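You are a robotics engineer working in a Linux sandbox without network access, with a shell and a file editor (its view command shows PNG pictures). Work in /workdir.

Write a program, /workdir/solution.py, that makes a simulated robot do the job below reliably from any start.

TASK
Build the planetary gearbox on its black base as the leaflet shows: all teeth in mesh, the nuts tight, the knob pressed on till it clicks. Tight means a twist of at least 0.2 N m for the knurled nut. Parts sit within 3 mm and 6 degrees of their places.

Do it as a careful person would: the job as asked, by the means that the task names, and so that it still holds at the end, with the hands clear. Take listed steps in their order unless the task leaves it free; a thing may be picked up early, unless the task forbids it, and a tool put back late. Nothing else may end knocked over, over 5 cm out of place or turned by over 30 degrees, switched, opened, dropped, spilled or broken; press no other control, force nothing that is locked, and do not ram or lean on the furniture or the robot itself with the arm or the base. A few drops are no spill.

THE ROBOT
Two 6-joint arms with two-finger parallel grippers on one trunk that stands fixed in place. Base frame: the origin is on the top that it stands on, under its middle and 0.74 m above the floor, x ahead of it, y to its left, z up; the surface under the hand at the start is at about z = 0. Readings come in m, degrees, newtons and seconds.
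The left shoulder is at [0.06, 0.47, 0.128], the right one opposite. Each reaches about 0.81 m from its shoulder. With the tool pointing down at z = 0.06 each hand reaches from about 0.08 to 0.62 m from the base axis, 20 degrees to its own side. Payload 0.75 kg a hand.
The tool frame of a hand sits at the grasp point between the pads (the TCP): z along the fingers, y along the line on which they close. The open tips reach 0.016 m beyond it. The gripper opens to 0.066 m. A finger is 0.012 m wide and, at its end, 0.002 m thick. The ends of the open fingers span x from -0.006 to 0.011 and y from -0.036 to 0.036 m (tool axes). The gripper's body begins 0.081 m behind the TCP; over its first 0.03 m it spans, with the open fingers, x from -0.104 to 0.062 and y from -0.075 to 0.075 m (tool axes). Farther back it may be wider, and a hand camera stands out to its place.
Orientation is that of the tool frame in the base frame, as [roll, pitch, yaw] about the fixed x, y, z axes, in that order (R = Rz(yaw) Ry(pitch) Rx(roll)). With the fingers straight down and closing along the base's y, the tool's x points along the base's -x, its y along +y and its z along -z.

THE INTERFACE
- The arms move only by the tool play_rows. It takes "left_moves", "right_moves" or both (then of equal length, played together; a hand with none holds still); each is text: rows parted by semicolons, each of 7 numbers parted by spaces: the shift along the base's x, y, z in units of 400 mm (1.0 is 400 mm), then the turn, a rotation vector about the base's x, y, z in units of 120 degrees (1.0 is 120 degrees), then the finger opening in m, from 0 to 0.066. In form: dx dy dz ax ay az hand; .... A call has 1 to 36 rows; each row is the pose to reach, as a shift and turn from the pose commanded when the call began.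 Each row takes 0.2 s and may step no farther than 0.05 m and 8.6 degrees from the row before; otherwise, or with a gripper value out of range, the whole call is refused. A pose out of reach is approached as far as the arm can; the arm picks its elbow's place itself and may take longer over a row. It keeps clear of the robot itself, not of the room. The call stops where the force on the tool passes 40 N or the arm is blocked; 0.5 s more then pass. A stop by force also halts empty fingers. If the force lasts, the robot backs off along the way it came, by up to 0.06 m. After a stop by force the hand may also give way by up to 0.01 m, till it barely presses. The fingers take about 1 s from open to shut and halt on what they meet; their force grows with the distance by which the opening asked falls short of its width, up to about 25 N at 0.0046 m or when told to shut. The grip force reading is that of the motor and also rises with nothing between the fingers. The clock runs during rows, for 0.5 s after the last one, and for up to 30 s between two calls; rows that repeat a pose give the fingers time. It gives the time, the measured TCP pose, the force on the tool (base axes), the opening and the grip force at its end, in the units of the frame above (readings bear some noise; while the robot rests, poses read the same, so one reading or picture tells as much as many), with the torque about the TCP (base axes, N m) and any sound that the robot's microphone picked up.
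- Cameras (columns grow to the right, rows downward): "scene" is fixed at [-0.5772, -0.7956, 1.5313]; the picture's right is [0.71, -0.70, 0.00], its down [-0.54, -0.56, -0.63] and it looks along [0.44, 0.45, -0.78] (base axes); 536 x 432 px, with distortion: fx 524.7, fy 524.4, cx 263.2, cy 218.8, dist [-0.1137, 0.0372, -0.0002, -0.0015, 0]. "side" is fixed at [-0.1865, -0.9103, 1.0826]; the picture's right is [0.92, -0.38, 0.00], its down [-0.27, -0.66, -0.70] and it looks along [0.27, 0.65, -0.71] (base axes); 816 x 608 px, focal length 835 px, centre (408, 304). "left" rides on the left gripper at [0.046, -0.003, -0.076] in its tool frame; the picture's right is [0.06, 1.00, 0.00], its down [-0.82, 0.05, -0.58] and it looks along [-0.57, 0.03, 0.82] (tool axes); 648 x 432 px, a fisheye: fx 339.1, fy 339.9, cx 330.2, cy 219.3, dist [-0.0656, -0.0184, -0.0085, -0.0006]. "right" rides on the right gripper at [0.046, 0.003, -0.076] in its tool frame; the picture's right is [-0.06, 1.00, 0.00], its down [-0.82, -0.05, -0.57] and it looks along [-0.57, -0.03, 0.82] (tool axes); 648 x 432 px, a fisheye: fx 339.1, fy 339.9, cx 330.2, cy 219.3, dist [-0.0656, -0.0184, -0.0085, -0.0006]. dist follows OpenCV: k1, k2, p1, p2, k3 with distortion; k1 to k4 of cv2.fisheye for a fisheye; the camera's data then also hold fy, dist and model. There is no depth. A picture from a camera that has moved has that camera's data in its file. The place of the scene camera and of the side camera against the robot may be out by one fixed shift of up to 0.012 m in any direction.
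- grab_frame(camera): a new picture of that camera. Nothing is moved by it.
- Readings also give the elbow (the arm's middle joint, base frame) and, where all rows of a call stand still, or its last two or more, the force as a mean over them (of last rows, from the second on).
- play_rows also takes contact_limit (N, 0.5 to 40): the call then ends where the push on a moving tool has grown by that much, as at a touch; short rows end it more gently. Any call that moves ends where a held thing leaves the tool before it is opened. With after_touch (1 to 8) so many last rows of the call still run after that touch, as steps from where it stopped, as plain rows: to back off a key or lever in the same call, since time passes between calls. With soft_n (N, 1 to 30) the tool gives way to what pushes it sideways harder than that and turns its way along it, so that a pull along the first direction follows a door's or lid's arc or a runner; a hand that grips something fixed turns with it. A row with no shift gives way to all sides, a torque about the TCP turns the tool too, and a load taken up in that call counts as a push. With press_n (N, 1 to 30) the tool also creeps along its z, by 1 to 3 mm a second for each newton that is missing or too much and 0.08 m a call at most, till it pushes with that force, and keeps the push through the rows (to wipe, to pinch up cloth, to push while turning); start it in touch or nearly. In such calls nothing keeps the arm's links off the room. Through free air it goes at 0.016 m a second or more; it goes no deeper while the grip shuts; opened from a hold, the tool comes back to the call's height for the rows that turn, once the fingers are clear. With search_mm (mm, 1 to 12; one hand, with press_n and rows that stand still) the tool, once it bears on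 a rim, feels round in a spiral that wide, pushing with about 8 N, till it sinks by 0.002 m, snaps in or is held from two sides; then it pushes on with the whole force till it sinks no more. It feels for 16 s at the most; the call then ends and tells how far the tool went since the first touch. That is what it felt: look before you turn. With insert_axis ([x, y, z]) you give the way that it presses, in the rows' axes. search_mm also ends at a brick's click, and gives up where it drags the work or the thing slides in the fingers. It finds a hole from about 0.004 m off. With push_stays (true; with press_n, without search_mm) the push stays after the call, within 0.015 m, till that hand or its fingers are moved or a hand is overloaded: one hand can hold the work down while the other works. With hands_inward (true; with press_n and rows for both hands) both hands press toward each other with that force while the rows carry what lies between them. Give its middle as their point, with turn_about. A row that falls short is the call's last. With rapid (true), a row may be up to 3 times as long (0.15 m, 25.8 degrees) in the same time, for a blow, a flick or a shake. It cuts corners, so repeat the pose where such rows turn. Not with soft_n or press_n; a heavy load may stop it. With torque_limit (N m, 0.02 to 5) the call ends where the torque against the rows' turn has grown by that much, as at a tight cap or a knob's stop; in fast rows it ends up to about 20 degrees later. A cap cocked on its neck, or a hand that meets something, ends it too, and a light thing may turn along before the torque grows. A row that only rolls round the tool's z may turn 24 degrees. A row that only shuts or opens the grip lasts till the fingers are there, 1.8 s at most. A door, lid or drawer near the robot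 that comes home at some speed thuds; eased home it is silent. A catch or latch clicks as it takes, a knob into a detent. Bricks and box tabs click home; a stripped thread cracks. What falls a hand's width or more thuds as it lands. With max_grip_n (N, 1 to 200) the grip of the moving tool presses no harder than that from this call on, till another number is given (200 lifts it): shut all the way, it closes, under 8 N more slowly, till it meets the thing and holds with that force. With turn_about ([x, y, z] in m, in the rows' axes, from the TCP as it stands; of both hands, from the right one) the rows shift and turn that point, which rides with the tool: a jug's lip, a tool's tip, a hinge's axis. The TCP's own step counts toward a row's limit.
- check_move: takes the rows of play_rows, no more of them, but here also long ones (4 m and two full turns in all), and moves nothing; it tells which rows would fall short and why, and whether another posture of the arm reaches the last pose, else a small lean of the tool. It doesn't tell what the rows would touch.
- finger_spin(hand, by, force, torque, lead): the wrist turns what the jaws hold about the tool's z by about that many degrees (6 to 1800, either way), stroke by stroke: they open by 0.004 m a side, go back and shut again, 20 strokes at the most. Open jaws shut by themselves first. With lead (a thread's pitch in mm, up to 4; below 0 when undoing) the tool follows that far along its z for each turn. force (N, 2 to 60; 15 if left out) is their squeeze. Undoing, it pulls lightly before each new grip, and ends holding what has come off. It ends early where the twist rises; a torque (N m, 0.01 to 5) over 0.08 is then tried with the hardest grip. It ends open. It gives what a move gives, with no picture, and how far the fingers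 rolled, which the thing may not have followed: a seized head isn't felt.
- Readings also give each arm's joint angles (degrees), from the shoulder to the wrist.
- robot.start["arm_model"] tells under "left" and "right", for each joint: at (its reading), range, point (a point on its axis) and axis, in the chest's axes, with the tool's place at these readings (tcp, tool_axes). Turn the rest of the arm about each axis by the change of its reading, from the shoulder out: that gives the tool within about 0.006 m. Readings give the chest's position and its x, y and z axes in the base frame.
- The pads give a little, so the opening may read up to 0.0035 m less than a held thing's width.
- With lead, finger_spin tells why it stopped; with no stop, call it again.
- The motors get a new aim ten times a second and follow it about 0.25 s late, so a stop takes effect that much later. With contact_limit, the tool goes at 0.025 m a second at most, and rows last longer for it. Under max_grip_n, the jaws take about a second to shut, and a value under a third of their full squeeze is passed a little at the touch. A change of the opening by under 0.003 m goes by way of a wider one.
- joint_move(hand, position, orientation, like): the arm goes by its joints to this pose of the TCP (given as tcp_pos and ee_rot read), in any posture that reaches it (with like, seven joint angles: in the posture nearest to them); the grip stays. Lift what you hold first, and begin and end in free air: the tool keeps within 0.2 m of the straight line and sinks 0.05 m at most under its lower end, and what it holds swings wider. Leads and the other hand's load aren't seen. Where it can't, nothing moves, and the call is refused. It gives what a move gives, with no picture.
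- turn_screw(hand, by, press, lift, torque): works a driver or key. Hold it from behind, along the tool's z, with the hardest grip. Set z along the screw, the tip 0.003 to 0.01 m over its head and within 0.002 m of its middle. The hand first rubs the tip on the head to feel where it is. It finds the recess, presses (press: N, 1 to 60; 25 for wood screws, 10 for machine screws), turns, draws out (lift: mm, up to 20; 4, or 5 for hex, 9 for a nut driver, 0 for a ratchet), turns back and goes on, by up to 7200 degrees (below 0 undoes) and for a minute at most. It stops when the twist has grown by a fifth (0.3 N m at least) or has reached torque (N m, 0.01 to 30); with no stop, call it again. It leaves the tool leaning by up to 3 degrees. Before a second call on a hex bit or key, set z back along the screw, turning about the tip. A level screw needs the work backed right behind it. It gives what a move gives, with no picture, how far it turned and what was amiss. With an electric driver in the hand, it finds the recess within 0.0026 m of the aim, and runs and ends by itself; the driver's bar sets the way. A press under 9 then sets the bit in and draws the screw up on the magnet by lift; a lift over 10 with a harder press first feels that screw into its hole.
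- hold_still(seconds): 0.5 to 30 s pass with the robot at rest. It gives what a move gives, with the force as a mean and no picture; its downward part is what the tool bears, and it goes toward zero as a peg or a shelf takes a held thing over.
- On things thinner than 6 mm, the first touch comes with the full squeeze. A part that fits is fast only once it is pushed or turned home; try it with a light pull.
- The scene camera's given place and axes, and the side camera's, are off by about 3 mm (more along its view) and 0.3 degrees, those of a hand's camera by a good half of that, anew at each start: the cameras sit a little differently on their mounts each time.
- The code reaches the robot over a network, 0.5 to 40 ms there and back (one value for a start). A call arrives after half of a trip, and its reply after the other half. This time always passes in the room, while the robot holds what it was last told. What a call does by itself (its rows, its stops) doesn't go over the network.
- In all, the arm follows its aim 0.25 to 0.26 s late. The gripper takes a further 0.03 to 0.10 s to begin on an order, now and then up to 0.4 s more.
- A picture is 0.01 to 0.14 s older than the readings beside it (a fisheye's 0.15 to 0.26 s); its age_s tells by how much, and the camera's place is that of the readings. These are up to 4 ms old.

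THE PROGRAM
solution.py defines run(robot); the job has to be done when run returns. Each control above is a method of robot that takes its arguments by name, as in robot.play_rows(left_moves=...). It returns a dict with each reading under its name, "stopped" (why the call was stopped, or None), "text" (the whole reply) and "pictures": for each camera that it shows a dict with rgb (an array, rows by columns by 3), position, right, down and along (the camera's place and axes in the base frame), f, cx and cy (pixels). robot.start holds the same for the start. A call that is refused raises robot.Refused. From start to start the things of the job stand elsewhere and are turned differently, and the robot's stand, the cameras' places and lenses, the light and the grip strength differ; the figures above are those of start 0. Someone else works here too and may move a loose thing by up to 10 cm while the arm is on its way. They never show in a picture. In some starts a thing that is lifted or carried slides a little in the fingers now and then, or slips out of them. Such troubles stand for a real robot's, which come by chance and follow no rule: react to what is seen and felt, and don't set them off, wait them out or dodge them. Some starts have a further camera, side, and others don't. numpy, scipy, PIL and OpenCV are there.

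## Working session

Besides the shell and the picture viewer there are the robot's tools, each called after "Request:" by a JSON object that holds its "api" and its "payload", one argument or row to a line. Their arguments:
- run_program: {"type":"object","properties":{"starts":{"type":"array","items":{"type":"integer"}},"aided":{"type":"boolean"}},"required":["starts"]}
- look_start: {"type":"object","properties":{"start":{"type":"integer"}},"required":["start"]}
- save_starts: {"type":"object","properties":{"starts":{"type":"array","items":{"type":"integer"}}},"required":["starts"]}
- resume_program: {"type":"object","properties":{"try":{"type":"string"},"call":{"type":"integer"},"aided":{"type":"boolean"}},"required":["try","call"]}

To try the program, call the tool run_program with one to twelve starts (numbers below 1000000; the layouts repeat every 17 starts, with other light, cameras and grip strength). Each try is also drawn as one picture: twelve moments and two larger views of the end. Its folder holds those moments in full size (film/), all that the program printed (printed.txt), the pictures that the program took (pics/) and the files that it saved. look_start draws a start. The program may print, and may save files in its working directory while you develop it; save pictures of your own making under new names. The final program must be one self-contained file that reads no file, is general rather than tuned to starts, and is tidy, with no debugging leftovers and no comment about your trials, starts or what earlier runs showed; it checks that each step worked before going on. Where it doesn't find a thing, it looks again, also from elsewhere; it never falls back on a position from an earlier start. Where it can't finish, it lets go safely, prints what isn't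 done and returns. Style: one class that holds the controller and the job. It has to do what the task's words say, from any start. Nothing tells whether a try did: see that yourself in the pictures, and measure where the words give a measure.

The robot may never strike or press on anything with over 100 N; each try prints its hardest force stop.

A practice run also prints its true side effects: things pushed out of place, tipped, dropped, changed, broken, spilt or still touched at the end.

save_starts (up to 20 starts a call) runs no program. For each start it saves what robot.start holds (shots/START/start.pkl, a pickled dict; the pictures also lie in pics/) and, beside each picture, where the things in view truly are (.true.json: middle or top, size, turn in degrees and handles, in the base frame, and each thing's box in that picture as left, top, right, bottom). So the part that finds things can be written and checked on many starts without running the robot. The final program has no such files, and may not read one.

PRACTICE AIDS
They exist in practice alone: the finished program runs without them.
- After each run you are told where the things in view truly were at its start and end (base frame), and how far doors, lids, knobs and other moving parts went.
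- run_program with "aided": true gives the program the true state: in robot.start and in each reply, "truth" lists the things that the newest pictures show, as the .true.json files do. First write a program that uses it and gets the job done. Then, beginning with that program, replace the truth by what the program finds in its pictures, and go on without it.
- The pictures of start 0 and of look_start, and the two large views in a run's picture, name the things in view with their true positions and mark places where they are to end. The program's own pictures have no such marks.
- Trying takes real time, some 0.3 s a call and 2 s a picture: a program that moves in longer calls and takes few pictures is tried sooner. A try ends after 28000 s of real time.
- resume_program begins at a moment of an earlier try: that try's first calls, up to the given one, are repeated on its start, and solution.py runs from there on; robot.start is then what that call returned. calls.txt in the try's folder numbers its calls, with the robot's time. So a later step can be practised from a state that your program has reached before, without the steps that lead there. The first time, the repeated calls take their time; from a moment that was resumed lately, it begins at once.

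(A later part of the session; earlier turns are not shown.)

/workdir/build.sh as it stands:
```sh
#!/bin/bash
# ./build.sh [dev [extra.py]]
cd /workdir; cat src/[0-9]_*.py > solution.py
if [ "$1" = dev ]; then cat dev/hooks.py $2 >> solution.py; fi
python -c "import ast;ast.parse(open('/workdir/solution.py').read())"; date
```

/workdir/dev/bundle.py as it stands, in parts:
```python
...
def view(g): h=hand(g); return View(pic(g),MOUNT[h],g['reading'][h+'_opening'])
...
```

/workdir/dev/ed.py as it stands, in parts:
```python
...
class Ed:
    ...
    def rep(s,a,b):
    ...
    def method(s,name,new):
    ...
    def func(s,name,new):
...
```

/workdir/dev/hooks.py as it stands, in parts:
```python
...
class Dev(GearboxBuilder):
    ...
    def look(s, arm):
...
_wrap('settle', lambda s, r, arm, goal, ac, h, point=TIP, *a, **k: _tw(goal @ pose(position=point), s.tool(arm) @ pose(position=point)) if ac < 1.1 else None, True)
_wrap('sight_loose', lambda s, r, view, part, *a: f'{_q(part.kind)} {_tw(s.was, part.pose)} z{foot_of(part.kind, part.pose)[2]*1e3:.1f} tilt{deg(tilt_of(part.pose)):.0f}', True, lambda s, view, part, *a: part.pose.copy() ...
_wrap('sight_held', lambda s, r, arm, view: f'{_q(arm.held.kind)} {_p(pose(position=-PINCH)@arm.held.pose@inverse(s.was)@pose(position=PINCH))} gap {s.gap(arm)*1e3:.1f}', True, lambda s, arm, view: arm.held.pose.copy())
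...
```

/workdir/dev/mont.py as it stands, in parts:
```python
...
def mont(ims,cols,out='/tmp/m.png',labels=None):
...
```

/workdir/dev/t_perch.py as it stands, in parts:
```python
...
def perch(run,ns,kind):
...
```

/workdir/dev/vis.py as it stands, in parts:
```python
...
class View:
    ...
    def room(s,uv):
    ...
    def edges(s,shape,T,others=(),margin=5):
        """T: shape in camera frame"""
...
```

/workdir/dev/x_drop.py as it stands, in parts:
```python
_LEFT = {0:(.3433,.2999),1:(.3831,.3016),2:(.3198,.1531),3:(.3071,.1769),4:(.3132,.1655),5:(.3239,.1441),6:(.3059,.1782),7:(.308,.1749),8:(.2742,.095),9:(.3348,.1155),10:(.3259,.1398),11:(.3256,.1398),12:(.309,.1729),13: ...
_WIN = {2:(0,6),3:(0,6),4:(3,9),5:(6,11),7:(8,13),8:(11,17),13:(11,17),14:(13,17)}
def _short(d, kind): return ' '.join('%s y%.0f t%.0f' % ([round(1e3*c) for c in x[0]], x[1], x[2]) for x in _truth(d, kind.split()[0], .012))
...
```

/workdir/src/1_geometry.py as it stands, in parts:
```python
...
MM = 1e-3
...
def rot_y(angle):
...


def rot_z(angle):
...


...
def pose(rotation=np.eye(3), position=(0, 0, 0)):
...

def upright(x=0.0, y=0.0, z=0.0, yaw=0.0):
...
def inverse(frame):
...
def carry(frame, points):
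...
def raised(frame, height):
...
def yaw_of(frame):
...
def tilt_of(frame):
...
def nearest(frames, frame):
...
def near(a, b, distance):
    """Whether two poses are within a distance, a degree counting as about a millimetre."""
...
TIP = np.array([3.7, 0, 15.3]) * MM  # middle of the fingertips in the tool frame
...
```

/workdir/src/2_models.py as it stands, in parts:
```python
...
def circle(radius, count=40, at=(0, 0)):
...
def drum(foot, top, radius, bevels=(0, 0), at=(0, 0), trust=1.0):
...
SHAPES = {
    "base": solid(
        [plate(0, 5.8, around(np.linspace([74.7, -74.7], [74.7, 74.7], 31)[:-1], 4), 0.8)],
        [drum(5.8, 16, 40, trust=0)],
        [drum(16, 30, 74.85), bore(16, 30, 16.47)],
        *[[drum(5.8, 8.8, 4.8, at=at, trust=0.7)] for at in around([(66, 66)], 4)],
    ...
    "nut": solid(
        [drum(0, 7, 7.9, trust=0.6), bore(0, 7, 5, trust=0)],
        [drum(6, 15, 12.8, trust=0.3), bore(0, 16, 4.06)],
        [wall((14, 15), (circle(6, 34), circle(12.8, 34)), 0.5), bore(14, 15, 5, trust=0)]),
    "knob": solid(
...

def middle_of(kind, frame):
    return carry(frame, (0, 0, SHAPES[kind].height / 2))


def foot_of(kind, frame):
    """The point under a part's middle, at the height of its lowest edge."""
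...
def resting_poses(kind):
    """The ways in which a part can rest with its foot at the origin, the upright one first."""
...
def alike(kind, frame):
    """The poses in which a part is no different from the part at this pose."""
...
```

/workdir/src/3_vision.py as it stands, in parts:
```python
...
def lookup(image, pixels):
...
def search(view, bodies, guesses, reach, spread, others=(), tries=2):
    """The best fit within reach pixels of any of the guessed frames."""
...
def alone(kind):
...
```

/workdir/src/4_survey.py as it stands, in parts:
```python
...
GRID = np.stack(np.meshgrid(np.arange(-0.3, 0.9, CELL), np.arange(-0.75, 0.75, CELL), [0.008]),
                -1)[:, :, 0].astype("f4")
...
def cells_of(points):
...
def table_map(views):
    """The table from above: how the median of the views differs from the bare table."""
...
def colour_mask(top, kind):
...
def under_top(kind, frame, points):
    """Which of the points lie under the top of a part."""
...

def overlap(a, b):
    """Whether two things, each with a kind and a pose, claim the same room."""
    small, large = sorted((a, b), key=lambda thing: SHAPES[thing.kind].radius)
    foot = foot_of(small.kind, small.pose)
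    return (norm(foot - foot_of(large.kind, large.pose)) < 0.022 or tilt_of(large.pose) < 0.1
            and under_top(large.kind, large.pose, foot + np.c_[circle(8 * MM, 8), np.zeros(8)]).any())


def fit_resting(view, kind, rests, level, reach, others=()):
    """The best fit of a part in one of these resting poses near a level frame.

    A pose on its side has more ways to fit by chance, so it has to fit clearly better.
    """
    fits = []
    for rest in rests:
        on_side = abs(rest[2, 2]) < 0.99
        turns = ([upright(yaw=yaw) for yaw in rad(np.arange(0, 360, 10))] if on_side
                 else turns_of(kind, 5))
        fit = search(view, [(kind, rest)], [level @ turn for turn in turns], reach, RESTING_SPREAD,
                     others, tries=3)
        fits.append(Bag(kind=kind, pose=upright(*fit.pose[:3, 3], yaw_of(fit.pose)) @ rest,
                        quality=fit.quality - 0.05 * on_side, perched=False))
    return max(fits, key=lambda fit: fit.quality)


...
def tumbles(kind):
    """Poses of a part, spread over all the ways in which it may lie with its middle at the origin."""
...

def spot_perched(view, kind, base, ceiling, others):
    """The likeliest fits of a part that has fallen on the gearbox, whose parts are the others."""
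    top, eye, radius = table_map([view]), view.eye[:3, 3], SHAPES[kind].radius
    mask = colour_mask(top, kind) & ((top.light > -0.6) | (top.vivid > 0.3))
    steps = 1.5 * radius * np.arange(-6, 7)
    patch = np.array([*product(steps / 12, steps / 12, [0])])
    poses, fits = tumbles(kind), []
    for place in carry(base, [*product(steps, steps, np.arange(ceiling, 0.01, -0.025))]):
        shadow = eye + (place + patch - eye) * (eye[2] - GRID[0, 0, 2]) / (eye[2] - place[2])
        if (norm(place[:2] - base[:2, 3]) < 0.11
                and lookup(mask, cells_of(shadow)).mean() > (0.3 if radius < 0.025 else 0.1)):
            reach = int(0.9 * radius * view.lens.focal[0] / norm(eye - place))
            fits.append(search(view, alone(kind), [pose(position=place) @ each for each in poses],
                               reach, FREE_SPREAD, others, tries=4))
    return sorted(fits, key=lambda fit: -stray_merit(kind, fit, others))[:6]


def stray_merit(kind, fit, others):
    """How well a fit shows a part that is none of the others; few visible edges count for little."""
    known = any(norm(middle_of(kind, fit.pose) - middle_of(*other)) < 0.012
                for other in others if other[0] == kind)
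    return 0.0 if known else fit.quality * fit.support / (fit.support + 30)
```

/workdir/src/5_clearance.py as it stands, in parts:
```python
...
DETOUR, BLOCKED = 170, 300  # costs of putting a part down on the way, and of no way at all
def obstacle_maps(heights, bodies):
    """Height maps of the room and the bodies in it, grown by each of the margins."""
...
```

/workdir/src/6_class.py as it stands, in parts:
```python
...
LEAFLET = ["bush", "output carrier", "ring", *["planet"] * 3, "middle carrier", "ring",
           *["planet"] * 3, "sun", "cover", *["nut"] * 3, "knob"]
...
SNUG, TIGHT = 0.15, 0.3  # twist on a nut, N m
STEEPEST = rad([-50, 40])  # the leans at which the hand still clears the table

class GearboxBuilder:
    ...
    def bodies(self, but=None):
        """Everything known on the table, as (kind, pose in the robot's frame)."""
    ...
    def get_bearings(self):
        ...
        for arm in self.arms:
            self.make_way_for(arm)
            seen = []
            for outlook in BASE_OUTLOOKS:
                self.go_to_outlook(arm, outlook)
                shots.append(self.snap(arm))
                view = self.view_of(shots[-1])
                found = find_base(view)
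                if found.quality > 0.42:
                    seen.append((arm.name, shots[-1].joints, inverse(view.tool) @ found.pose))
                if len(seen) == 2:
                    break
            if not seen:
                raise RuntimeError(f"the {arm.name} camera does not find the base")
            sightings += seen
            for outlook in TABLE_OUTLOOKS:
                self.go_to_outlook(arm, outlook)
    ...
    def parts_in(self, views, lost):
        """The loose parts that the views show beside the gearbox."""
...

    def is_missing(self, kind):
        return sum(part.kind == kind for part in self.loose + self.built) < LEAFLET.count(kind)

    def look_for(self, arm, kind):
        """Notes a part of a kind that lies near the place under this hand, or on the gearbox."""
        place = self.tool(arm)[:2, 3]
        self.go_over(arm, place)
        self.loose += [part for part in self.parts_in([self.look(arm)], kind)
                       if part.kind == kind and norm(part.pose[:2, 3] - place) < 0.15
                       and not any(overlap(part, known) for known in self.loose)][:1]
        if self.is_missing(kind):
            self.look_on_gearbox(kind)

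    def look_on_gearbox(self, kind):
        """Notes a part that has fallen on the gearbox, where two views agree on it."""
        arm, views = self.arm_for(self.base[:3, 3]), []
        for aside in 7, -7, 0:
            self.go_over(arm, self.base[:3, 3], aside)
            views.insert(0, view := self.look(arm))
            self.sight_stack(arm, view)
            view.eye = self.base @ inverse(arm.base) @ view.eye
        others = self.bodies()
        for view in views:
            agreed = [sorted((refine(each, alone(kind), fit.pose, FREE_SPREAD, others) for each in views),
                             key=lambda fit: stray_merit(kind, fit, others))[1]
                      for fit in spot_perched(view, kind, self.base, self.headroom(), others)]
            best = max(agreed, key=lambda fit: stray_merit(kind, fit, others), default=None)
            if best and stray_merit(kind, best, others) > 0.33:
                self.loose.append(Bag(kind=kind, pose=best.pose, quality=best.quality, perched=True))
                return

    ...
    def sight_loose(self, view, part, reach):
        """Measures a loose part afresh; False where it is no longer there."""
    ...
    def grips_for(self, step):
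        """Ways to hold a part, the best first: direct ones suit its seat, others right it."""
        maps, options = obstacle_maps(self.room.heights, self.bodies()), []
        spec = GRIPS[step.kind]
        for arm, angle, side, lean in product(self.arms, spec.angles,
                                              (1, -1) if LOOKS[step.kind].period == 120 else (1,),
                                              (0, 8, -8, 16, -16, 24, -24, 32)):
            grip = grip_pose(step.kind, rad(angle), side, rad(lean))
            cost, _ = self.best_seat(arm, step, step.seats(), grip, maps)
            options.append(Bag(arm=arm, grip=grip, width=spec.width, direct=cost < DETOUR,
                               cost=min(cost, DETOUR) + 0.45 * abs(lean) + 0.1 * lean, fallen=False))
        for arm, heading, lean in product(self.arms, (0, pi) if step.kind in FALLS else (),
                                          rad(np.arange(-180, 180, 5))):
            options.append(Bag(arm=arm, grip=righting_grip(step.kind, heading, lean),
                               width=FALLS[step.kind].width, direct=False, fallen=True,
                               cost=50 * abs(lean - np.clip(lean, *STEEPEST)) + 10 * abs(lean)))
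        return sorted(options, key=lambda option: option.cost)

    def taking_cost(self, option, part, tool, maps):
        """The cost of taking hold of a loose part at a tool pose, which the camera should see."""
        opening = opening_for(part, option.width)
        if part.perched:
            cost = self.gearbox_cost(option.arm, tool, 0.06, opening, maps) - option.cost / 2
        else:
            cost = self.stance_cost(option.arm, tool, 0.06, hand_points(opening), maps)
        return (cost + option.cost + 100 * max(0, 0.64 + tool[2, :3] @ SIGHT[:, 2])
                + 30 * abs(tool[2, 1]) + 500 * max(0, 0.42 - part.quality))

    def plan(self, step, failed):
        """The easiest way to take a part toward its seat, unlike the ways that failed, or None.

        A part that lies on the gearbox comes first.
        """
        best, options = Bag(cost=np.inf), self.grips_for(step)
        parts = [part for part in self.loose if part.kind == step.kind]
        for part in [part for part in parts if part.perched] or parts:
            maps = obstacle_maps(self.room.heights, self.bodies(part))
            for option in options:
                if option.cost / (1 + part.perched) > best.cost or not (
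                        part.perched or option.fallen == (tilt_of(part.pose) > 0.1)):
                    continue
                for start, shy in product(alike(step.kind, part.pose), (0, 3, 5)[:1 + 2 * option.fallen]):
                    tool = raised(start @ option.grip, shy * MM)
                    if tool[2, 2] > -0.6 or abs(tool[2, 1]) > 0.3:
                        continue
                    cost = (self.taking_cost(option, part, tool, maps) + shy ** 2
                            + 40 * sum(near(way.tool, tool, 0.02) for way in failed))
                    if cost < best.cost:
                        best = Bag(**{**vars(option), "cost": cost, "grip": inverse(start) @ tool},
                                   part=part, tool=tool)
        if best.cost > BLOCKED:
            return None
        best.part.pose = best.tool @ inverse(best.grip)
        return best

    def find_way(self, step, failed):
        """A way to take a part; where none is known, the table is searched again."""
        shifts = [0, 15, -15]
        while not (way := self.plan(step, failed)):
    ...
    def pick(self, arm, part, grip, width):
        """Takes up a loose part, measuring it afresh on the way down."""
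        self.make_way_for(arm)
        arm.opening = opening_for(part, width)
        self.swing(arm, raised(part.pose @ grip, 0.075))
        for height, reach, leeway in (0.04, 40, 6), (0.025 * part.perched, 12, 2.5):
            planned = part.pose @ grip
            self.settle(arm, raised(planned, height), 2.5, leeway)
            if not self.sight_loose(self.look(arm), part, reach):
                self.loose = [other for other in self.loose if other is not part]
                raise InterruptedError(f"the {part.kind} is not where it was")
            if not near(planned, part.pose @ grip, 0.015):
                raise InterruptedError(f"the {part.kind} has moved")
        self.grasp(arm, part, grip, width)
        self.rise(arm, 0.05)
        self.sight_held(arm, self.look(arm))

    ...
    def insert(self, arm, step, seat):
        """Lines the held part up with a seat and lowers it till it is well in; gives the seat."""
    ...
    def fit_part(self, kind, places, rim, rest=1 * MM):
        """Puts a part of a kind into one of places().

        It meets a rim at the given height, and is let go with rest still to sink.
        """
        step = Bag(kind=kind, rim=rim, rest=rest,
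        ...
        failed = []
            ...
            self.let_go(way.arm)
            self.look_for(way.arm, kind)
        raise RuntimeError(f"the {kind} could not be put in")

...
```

```bash
cd /workdir && cat > /tmp/e.py <<'E'
import sys; sys.path.insert(0,'dev')
from ed import Ed
m=Ed('src/2_models.py')
m.rep('[drum(0, 7, 7.9, trust=0.6)','[drum(0, 7, 8.2, trust=0.6)')
m.rep('(circle(6, 34), circle(12.8, 34)), 0.5)','(circle(6, 34), circle(12.8, 34)), 0.2)')
m.rep('''def middle_of(kind, frame):''','''# The tool's pose in the frame of a planet that stands on edge and is pinched across its faces.
FACE_GRIP = pose(rot_y(-pi / 2) @ rot_z(-pi / 2), (8 * MM, 0, 8 * MM)) @ pose(position=-TIP)


def middle_of(kind, frame):''')
s=Ed('src/4_survey.py')
s.rep('''    A pose on its side has more ways to fit by chance, so it has to fit clearly better.
''','''    A pose on its side has more ways to fit by chance, so it has to fit clearly better; a nut
    on its head shows only faint edges.
''')
s.rep('''        on_side = abs(rest[2, 2]) < 0.99
''','''        on_side, faint = abs(rest[2, 2]) < 0.99, kind == "nut" and rest[2, 2] < -0.99
''')
s.rep('quality=fit.quality - 0.05 * on_side,','quality=fit.quality - 0.05 * on_side + 0.06 * faint,')
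s.func('spot_perched','''def spot_perched(view, kind, base, ceiling, others):
    """The likeliest fits of a part that has fallen on the gearbox, whose parts are the others."""
    top, eye, radius = table_map([view]), view.eye[:3, 3], SHAPES[kind].radius
    mask = colour_mask(top, kind) & ((top.light > -0.6) | (top.vivid > 0.3))

    def coloured(points):
        shadow = eye + (points - eye) * (eye[2] - GRID[0, 0, 2]) / (eye[2] - points[:, 2:])
        return lookup(mask, cells_of(shadow)).mean() > (0.3 if radius < 0.025 else 0.1)

    steps = 1.5 * radius * np.arange(-6, 7)
    patch = np.array([*product(steps / 12, steps / 12, [0])])
    poses, fits = tumbles(kind), []
    for place in carry(base, [*product(steps, steps, np.arange(ceiling, 0.01, -0.025))]):
        if norm(place[:2] - base[:2, 3]) < 0.11 and coloured(place + patch):
            reach = int(0.9 * radius * view.lens.focal[0] / norm(eye - place))
            fit = search(view, alone(kind), [pose(position=place) @ each for each in poses], reach,
                         FREE_SPREAD, others, tries=4)
            fits += [fit] * bool(coloured(core_of(kind, fit.pose)))
    return sorted(fits, key=lambda fit: -stray_merit(kind, fit, others))[:6]
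''')
s.func('stray_merit','''def stray_merit(kind, fit, others):
    """How well a fit shows a part that is on the others, not in them; few edges count for little."""
    core = core_of(kind, fit.pose)
    sunk = np.any([inside(*other, core) for other in others], axis=0).mean()
    return max(0, 1 - 3 * sunk) * fit.quality * fit.support / (fit.support + 30)


def set_back(view, kind, frame):
    """A freely fitted pose, corrected for the blur that makes a part look larger and so nearer."""
    ray = middle_of(kind, frame) - view.eye[:3, 3]
    return pose(position=0.9 * ray * norm(ray) / view.lens.focal[0] / SHAPES[kind].radius) @ frame
''')
s.rep('''def overlap(a, b):''','''def inside(kind, frame, points):
    shape, local = SHAPES[kind], carry(inverse(frame), points)
    return (under_top(kind, frame, points)
            & (local[:, 2] > lookup(shape.low, local[:, :2] / shape.cell + shape.half)))


def core_of(kind, frame):
    """Points just inside a part, along its edges."""
    shape = SHAPES[kind]
    return carry(frame, shape.point - 1.5 * MM * (shape.normal + shape.other_normal))


def overlap(a, b):''')
c=Ed('src/6_class.py')
c.method('is_missing','''    def is_missing(self, kind):
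        known = self.built + [part for part in self.loose if part.quality > CLEARLY_SEEN]
        return sum(part.kind == kind for part in known) < LEAFLET.count(kind)
''')
c.rep('''        self.loose += [part for part in self.parts_in([self.look(arm)], kind)
                       if part.kind == kind and norm(part.pose[:2, 3] - place) < 0.15
                       and not any(overlap(part, known) for known in self.loose)][:1]
        if self.is_missing(kind):
''','''        found = [part for part in self.parts_in([self.look(arm)], kind)
                 if part.kind == kind and norm(part.pose[:2, 3] - place) < 0.15
                 and not any(overlap(part, known) for known in self.loose)]
        self.loose += found[:1]
        if norm(place - self.base[:2, 3]) < 0.15 and self.is_missing(kind):
''')
c.rep('''STEEPEST = rad''','''CLEARLY_SEEN = 0.42  # quality of a fit
STEEPEST = rad''')
c.rep('max(0, 0.42 - part.quality)','max(0, CLEARLY_SEEN - part.quality)')
c.rep('if found.quality > 0.42:','if found.quality > CLEARLY_SEEN:')
c.method('sight_loose','''    def sight_loose(self, view, part, close):
        """Measures a loose part afresh, and from afar also how it lies; False where it is gone."""
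        others = [body for body in self.bodies(part) if norm(body[1] - part.pose, axis=0)[3] < 0.17]
        kind, reach = part.kind, 12 if close else 40
        if part.perched:
            found = search(view, alone(kind), [raised(part.pose, z * MM) for z in (-6, -3, 0, 3)],
                           reach // 2, FREE_SPREAD, others)
            found.pose = set_back(view, kind, found.pose)
        else:
            rests = [rest for rest in resting_poses(kind)
                     if not close or abs(tilt_of(rest) - tilt_of(part.pose)) < 0.1]
            level = upright(*foot_of(kind, part.pose), yaw_of(part.pose))
            found = fit_resting(view, kind, rests, level, reach, others)
        part.pose, part.quality = nearest(alike(kind, found.pose), part.pose), found.quality
        return found.quality > 0.3
''')
c.rep('''        for height, reach, leeway in (0.04, 40, 6), (0.025 * part.perched, 12, 2.5):''','''        for height, leeway, close in (0.04, 6, False), (0.025 * part.perched, 2.5, True):''')
c.rep('self.sight_loose(self.look(arm), part, reach)','self.sight_loose(self.look(arm), part, close)')
c.rep('''cost=min(cost, DETOUR) + 0.45 * abs(lean) + 0.1 * lean, fallen=False))''','''suits="standing", cost=min(cost, DETOUR) + 0.45 * abs(lean) + 0.1 * lean))''')
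c.rep('''direct=False, fallen=True,
                               cost=50 * abs(lean - np.clip(lean, *STEEPEST)) + 10 * abs(lean)))
''','''direct=False, suits="fallen",
                               cost=50 * abs(lean - np.clip(lean, *STEEPEST)) + 10 * abs(lean)))
        for arm in self.arms if step.kind == "planet" else ():
            options.append(Bag(arm=arm, grip=FACE_GRIP, width=16, direct=False, suits="perched", cost=60))
''')
c.method('plan','''    def plan(self, step, failed):
        """The easiest way to take a part toward its seat, unlike the ways that failed, or None.

        A part that lies on the gearbox comes first, and any grip may do for it.
        """
        best, options = Bag(cost=BLOCKED, part=None), self.grips_for(step)
        for part in sorted(self.loose, key=lambda part: not part.perched):
            if part.kind != step.kind or best.part and best.part.perched:
                continue
            maps = obstacle_maps(self.room.heights, self.bodies(part))
            state = "fallen" if tilt_of(part.pose) > 0.1 else "standing"
            for option in options:
                if option.cost / (1 + part.perched) > best.cost or not (
                        part.perched or option.suits == state):
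                    continue
                for start, shy in product(alike(step.kind, part.pose),
                                          (0,) if option.suits == "standing" else (0, 3, 5)):
                    tool = raised(start @ option.grip, shy * MM)
                    if tool[2, 2] > -0.6 or abs(tool[2, 1]) > (0.5 if part.perched else 0.3):
                        continue
                    cost = (self.taking_cost(option, part, tool, maps) + shy ** 2
                            + 40 * sum(near(way.tool, tool, 0.02) for way in failed))
                    if cost < best.cost:
                        best = Bag(**{**vars(option), "cost": cost, "grip": inverse(start) @ tool},
                                   part=part, tool=tool)
        if not best.part:
            return None
        best.part.pose = best.tool @ inverse(best.grip)
        return best
''')
c.rep('''            self.look_for(way.arm, kind)
''','''            if all(part is not way.part for part in self.loose):
                self.look_for(way.arm, kind)
''')
E
python /tmp/e.py; grep -n "inside\|\.fallen" src/*.py dev/hooks.py dev/t_*.py | cut -c1-170; cat dev/ed.py; cat dev/hooks.py | cut -c1-260
```

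```text
src/2_models.py:93:            inside = np.nonzero(cv2.fillPoly(np.zeros(low.shape, "u1"), loops, 1, shift=4) > 0)
src/2_models.py:94:            low[inside] = np.minimum(low[inside], loop[0, 2] * MM)
src/2_models.py:95:            high[inside] = np.maximum(high[inside], loop[0, 2] * MM)
src/4_survey.py:129:def inside(kind, frame, points):
src/4_survey.py:136:    """Points just inside a part, along its edges."""
src/4_survey.py:225:    sunk = np.any([inside(*other, core) for other in others], axis=0).mean()
src/6_class.py:602:            touching, inside = left < entry + 1.5 * MM, left < entry - 5 * MM
src/6_class.py:603:            spare = (9 if inside else 5) * MM + touching * self.push(arm)[2]
src/6_class.py:604:            step = np.clip(spare, 0, min(left - rest, (7 if inside else 3) * MM))
src/6_class.py:609:            elif inside:
dev/t_perch.py:14:        print('   plan %.0fs'%(time.time()-t),w and (w.arm.name,round(w.cost),w.direct,w.fallen,w.tool[2,:3],carry(w.grip,TIP)*1e3))
import re
class Ed:
    def __init__(s,p): s.p='/workdir/'+p; s.s=open(s.p).read()
    def rep(s,a,b):
        assert s.s.count(a)==1,(s.s.count(a),a); s.s=s.s.replace(a,b); s.save()
    def method(s,name,new):
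        m=re.search(r'    def %s\(self.*?(?=\n    def |\n    # ----|\n\ndef )'%name,s.s,re.S); assert m,name
        s.s=s.s[:m.start()]+new.strip('\n')+'\n'+s.s[m.end():]; s.save()
    def func(s,name,new):
        m=re.search(r'^def %s\(.*?(?=\n\n\S|\n*\Z)'%name,s.s,re.S|re.M); assert m,name
        s.s=s.s[:m.start()]+new.strip('\n')+('\n' if s.s[m.end()-1]=='\n' else '')+s.s[m.end():]; s.save()
    def save(s): open(s.p,'w').write(s.s)


# ---- dev hooks
import time as _time, traceback as _tb, pickle as _pk, os as _os, copy as _copy
cv2.setNumThreads(1)
np.set_printoptions(suppress=True, linewidth=200, formatter={'float_kind': lambda x: '%.1f' % x})
_LOG = open('dev.txt', 'w', buffering=1); _os.makedirs('v', exist_ok=True)
_CUR = Bag(n=0, fits=[], depth=0, view=None, best={})
def _log(*a): print(' ' * _CUR.depth, *a, file=_LOG)
def _ls(s): return ' '.join(sorted(p.kind[:2] + ('' if tilt_of(p.pose) < .1 else '@%.0f' % deg(tilt_of(p.pose))) + ('?' if p.quality < .42 else '') for p in s.loose))
def _p(T): return f'{T[:3,3]*1e3}r{deg(rot_log(T[:3,:3]))}'
def _tw(a, b): t = twist(a, b); return f'{t[:3]*1e3}r{deg(t[3:])}'
_refine0 = refine
def refine(view, bodies, frame, *a, **k):
    f = _refine0(view, bodies, frame, *a, **k); kind = bodies[0][0]
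    if view is _CUR.view and f.quality > _CUR.best.get(kind, (0, 0, -1))[2]: _CUR.best[kind] = (kind, f.pose @ bodies[0][1], f.quality, f.support)
    return f
def _q(kind):
    b = _CUR.best.pop(kind, None)
    if b is None: return 'q-'
    _CUR.fits.append(b[:3]); _pk.dump(_CUR.fits, open(f'v/{_CUR.n:03d}f.pkl', 'wb'))
    return f'#{_CUR.n} q{b[2]:.2f}/{b[3]:.0f}'
class _Robot:
    def __init__(s, robot): s.r = robot; s.start = robot.start; s.Refused = robot.Refused; s.calls = 0
    def __getattr__(s, name):
        def f(**k):
            r = getattr(s.r, name)(**k); s.calls += 1
            x = [l for l in r['text'].split('\n') if l.strip() and not l.startswith(('t:', 'left_', 'right_', 'chest', 'left joints', 'right joints')) and 'stops so far' not in l]
            if name not in ('grab_frame', 'hold_still') and (x or r['stopped']) or 'heard' in r['text']: _log('!!', name, r.get('t'), ' | '.join(x).replace('; the commanded pose is now the measured one', '').replace(', approached as far as the arm can', '').re
            return r
        return f
class Dev(GearboxBuilder):
    ctx = ''; goal = None
    def play(s, arm, aims, **o):
        r = super().play(arm, aims, **o)
        if s.ctx in ('lower',) and arm.held: _log('.', (carry(s.tool(arm), arm.held.pose[:3, 3]) - carry(s.goal, arm.held.pose[:3, 3])) * 1e3, 'p', s.push(arm) * 1e3, 'F', np.array(s.reading[arm.name + '_force']))
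        return r
    def lower(s, arm, goal, *a, **k):
        s.goal = goal; return super().lower(arm, goal, *a, **k)
    def look(s, arm):
        shot = s.snap(arm); v = s.view_of(shot); _CUR.n += 1; _CUR.fits = []; _CUR.view = v; _CUR.best = {}
        pic = {**shot.picture, 'rgb': cv2.imencode('.png', shot.picture['rgb'])[1]}
        _pk.dump(dict(picture=pic, tool=v.tool, mount=arm.mount, opening=shot.opening, hand=arm.name, base=s.base, arm=arm, built=s.built, rotor=s.rotor, loose=s.loose, held=arm.held, truth=s.reading.get('truth')), open(f'v/{_CUR.n:03d}.pkl', 'wb'))
        s.check_grip(arm); return v
    def dump(s):
        _pk.dump({k: v for k, v in vars(s).items() if k not in ('robot', 'reading') and not callable(v)}, open(f'v/state{s.robot.calls:04d}.pkl', 'wb'))
def _wrap(name, after=lambda s, r, *a, **k: r, quiet=False, before=None):
    f = getattr(Dev, name, None)
    if f is None: return
    def g(s, *a, **k):
        if not quiet: _log(f'{name} t={s.reading["t"]:.0f} c={s.robot.calls}', *[x if isinstance(x, str) else getattr(x, 'name', getattr(x, 'kind', '')) for x in a if isinstance(x, (str, Bag))])
        was = before(s, *a, **k) if before else None
        _CUR.depth += not quiet; c = s.robot.calls; old = s.ctx; s.ctx = name
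        try: r = f(s, *a, **k)
        except (InterruptedError, RuntimeError) as e:
            if not hasattr(e, 'told'): _log('!!INT', name, s.reading['t'], e)
            e.told = 1; raise
        finally: _CUR.depth -= not quiet; s.ctx = old
        s.was = was; x = after(s, r, *a, **k)
        if x is not None: _log(f'={name}' + (f'[{s.robot.calls-c}]' if s.robot.calls > c else ''), x)
        return r
    setattr(Dev, name, g)
_wrap('get_bearings', lambda s, r: (_p(s.base), [str(deg(a.error)) for a in s.arms], _ls(s)))
_wrap('plan', lambda s, r, *a, **k: r and f'{r.arm.name} cost {r.cost:.0f} from {r.part.pose[:2,3]*1e3} lean {deg(np.arctan2(r.grip[2,0],-r.grip[2,2]))*-1:.0f} q {deg(backward(r.arm.shoulder, r.tool)).astype(int)} tilt{deg(tilt_of(r.part.pose)):.0f} {r.direct}
_wrap('settle', lambda s, r, arm, goal, ac, h, point=TIP, *a, **k: _tw(goal @ pose(position=point), s.tool(arm) @ pose(position=point)) if ac < 1.1 else None, True)
_wrap('sight_loose', lambda s, r, view, part, *a: f'{_q(part.kind)} {_tw(s.was, part.pose)} z{foot_of(part.kind, part.pose)[2]*1e3:.1f} tilt{deg(tilt_of(part.pose)):.0f}', True, lambda s, view, part, *a: part.pose.copy())
_wrap('sight_held', lambda s, r, arm, view: f'{_q(arm.held.kind)} {_p(pose(position=-PINCH)@arm.held.pose@inverse(s.was)@pose(position=PINCH))} gap {s.gap(arm)*1e3:.1f}', True, lambda s, arm, view: arm.held.pose.copy())
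_wrap('sight_stack', lambda s, r, arm, view: f'{_q("base")} {_tw(s.was, arm.base)}' + (f' part {_p(inverse(arm.base)@view.tool@arm.held.pose)[:-1].split("r")[0]} tilt {deg(tilt_of(inverse(arm.base)@view.tool@arm.held.pose)):.1f}' if arm.held else ''), True, la
_wrap('sight_rotor', lambda s, r, arm, view: f'{_q(s.rotor[0].kind)} {_p(s.rotor[0].pose)}', True)
_wrap('lower', lambda s, r, *a, **k: None)
_wrap('inspect', lambda s, r, arm, part, *a: f'#{_CUR.n} q{r.quality:.2f}/{r.support:.0f} {_p(r.pose)}')
_wrap('sight_seated', lambda s, r, arm, part, *a: f'{_q(part.kind)} {_p(r.pose)}', True)
_wrap('fingers', lambda s, r, arm, o: f'{o*1e3:.1f} -> {s.gap(arm)*1e3:.1f} {s.reading[arm.name+"_grasp_force"]}N {(s.tool(arm) - s.was)[:3,3]*1e3}' if abs(min(o, OPEN) - s.gap(arm)) > .001 else None, True, lambda s, arm, o: s.tool(arm))
_wrap('pick'); _wrap('insert', lambda s, r, *a, **k: r is not None)
_wrap('fit_part', lambda *a, **k: None, False, lambda s, *a, **k: s.dump())
_wrap('let_go'); _wrap('open_place', lambda s, r, arm: f'{r[:3,3]*1e3} lean {deg(lean_for(arm.held.pose)):.0f} q {deg(backward(arm.shoulder, r)).astype(int)}', True); _wrap('carry_over', lambda s, r, arm, *a: deg(s.joints(arm)).astype(int), True); _wrap('hunt'
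_wrap('look_for', lambda s, r, *a: _ls(s), True)
def _main(d): d.work()
def run(robot):
    d = Dev(_Robot(robot)); t0 = _time.time()
    try: _main(d)
    except Exception: _log(_tb.format_exc()); print(_tb.format_exc()[-150:])
    finally: print('built', len(d.built), 'real %.0f cpu %.0f' % (_time.time() - t0, _time.process_time()))
def _truth(s, name, z=.03): return [(x['centre'], x['yaw'], x['tilt']) for x in s.reading.get('truth') or [] if name in x['name'] and x['centre'][2] > z]
_wrap('roll', lambda s, r, arm, o, a, *x, **k: f'{deg(a):.0f} {r} {s.tool(arm)[:3,3]*1e3} ax{deg(s.tool(arm)[:2,2])} q5 {deg(s.joints(arm)[5]):.1f} gap {s.gap(arm)*1e3:.1f} T{s.reading[arm.name+"_wrist_torque"]} F{s.reading[arm.name+"_force"]} {_truth(s,"nut")
_wrap('look_on_gearbox', lambda s, r, kind: (f'#{_CUR.n}', [f'q{p.quality:.2f} {middle_of(kind, p.pose)*1e3} t{deg(tilt_of(p.pose)):.0f}' for p in s.loose if p.perched], _truth(s, kind.split()[0], .012)))
_wrap('screw'); _wrap('press')
def _resume(d, path):
    vars(d).update(_pk.loads(path))
```

```bash
cd /workdir && sed -i 's/^def inside(/def within(/; s/\[inside(\*other/[within(*other/' src/4_survey.py && cd dev && sed -i 's/w.fallen/w.suits/' t_perch.py && cat > t_pen2.py <<'E'
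from t_perch import *
from multiprocessing import Pool
CASES=[('025_start8',(85,86,87),'sun'),('025_start8',(144,145,146),'sun'),('025_start13',(89,90,91),'sun'),('025_start14',(98,99,100),'nut'),('025_start7',(64,65,66),'planet'),('025_start5',(56,57,58),'middle carrier'),('025_start5',(104,105,106),'planet'),('025_start5',(110,111,112),'planet'),('023_start38',(62,63,64),'ring')]
def f(a): return perch(*a)
if __name__=='__main__':
    print(FACE_GRIP, carry(FACE_GRIP,TIP))
    mont(Pool(2).map(f,CASES,1),3)
E
time python t_pen2.py
```

```text
[[ 0.    0.   -1.    0.02]
 [-1.    0.    0.    0.  ]
 [ 0.    1.    0.    0.01]
 [ 0.    0.    0.    1.  ]] [0.01 0.   0.01]
real	3m8.752s
user	5m41.704s
sys	0m0.257s
```

```bash
cd /workdir/dev && time python -u t_pen2.py
```

```text
[[ 0.    0.   -1.    0.02]
 [-1.    0.    0.    0.  ]
 [ 0.    1.    0.    0.01]
 [ 0.    0.    0.    1.  ]] [0.01 0.   0.01]
025_start8 (144, 145, 146) sun 16s [('q0.50', array([-6.71, -8.26, 91.22]), np.float64(42.0))]
   plan 0s ('right', 6, np.True_, 'standing', array([-0.31,  0.  , -0.95]), array([-0.,  0., 21.]))
025_start8 (85, 86, 87) sun 20s [('q0.51', array([ -7.85, -12.14,  79.37]), np.float64(88.0))]
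   plan 0s ('right', 22, False, 'fallen', array([-0.39,  0.01, -0.92]), array([-0.6 ,  0.18, 28.42]))
025_start13 (89, 90, 91) sun 17s [('q0.57', array([ 2.58, -7.69, 94.89]), np.float64(23.0))]
   plan 1s ('right', 2, False, 'fallen', array([-0.4 , -0.01, -0.92]), array([-0.,  0., 26.]))
025_start7 (64, 65, 66) planet 17s [('q0.63', array([-8.35, 24.55, 74.14]), np.float64(100.0))]
   plan 1s ('right', 31, False, 'fallen', array([-0.29, -0.4 , -0.87]), array([-3.35,  0.9 ,  7.  ]))
025_start5 (56, 57, 58) middle carrier 58s [('q0.49', array([ 4.09, -1.65, 65.74]), np.float64(26.0))]
   plan 0s ('right', 3, False, 'fallen', array([ 0.36, -0.01, -0.93]), array([-14.33,  24.81,  17.02]))
025_start5 (104, 105, 106) planet 23s [('q0.52', array([-17.94,  18.73,  72.05]), np.float64(80.0))]
   plan 1s ('right', 39, False, 'perched', array([ 0.41, -0.17, -0.9 ]), array([ 8., -0.,  8.]))
025_start14 (98, 99, 100) nut 131s []
025_start5 (110, 111, 112) planet 22s [('q0.59', array([-22.31,  14.35,  72.64]), np.float64(113.0))]
   plan 1s ('left', 45, False, 'perched', array([-0.13, -0.39, -0.91]), array([8., 0., 8.]))
023_start38 (62, 63, 64) ring 42s [('q0.62', array([ -3.09,  -1.2 , 105.68]), np.float64(8.0))]
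   plan 0s ('right', 3, np.True_, 'standing', array([ 0.13, -0.  , -0.99]), array([-4.31, 49.31, 15.  ]))
real	3m15.032s
user	5m50.274s
sys	0m0.252s
```

View /tmp/m.png

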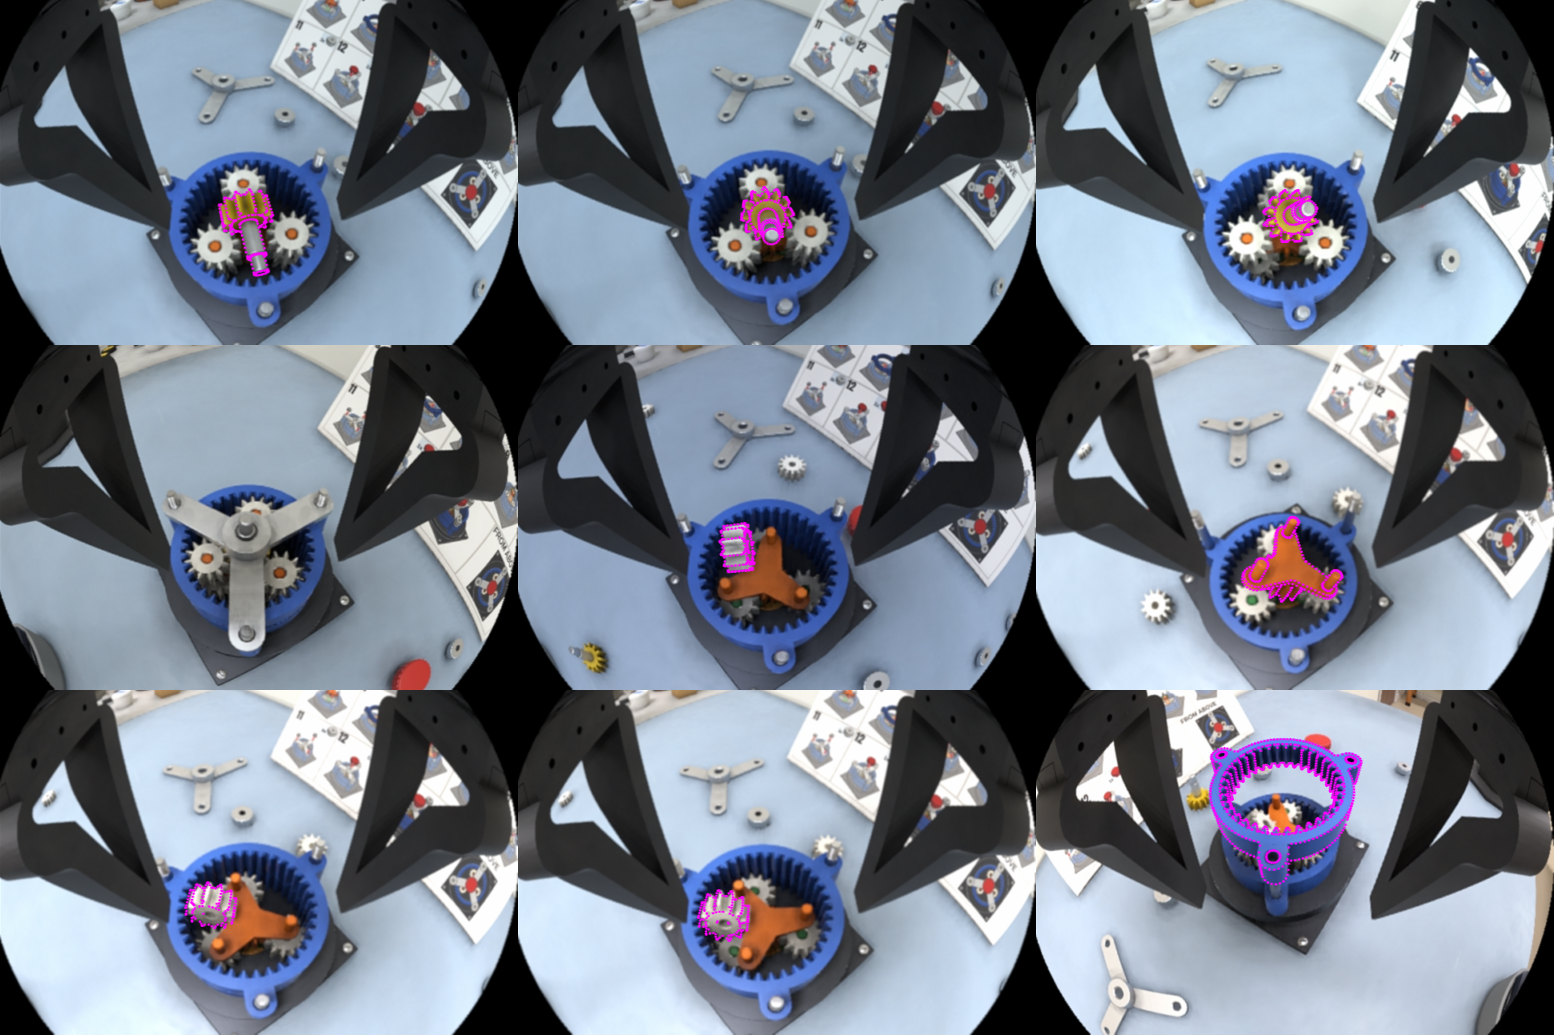

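```bash
cd /workdir && cat > /tmp/e.py <<'E'
import sys; sys.path.insert(0,'dev')
from ed import Ed
c=Ed('src/6_class.py')
c.rep('''                self.loose.append(Bag(kind=kind, pose=best.pose, quality=best.quality, perched=True))
''','''                self.loose.append(Bag(kind=kind, pose=set_back(view, kind, best.pose),
                                      quality=best.quality, perched=True))
''')
x=Ed('dev/x_drop.py')
x.rep("_WIN = {2:(0,6),3:(0,6),4:(3,9),5:(6,11),7:(8,13),8:(11,17),13:(11,17),14:(13,17)}","_WIN = {2:(13,17),3:(15,17),4:(3,6),5:(8,12),7:(8,12),8:(11,17),13:(11,17),14:(13,17)}")
E
python /tmp/e.py; ./build.sh dev dev/x_drop.py
```

```text
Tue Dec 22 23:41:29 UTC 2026
```

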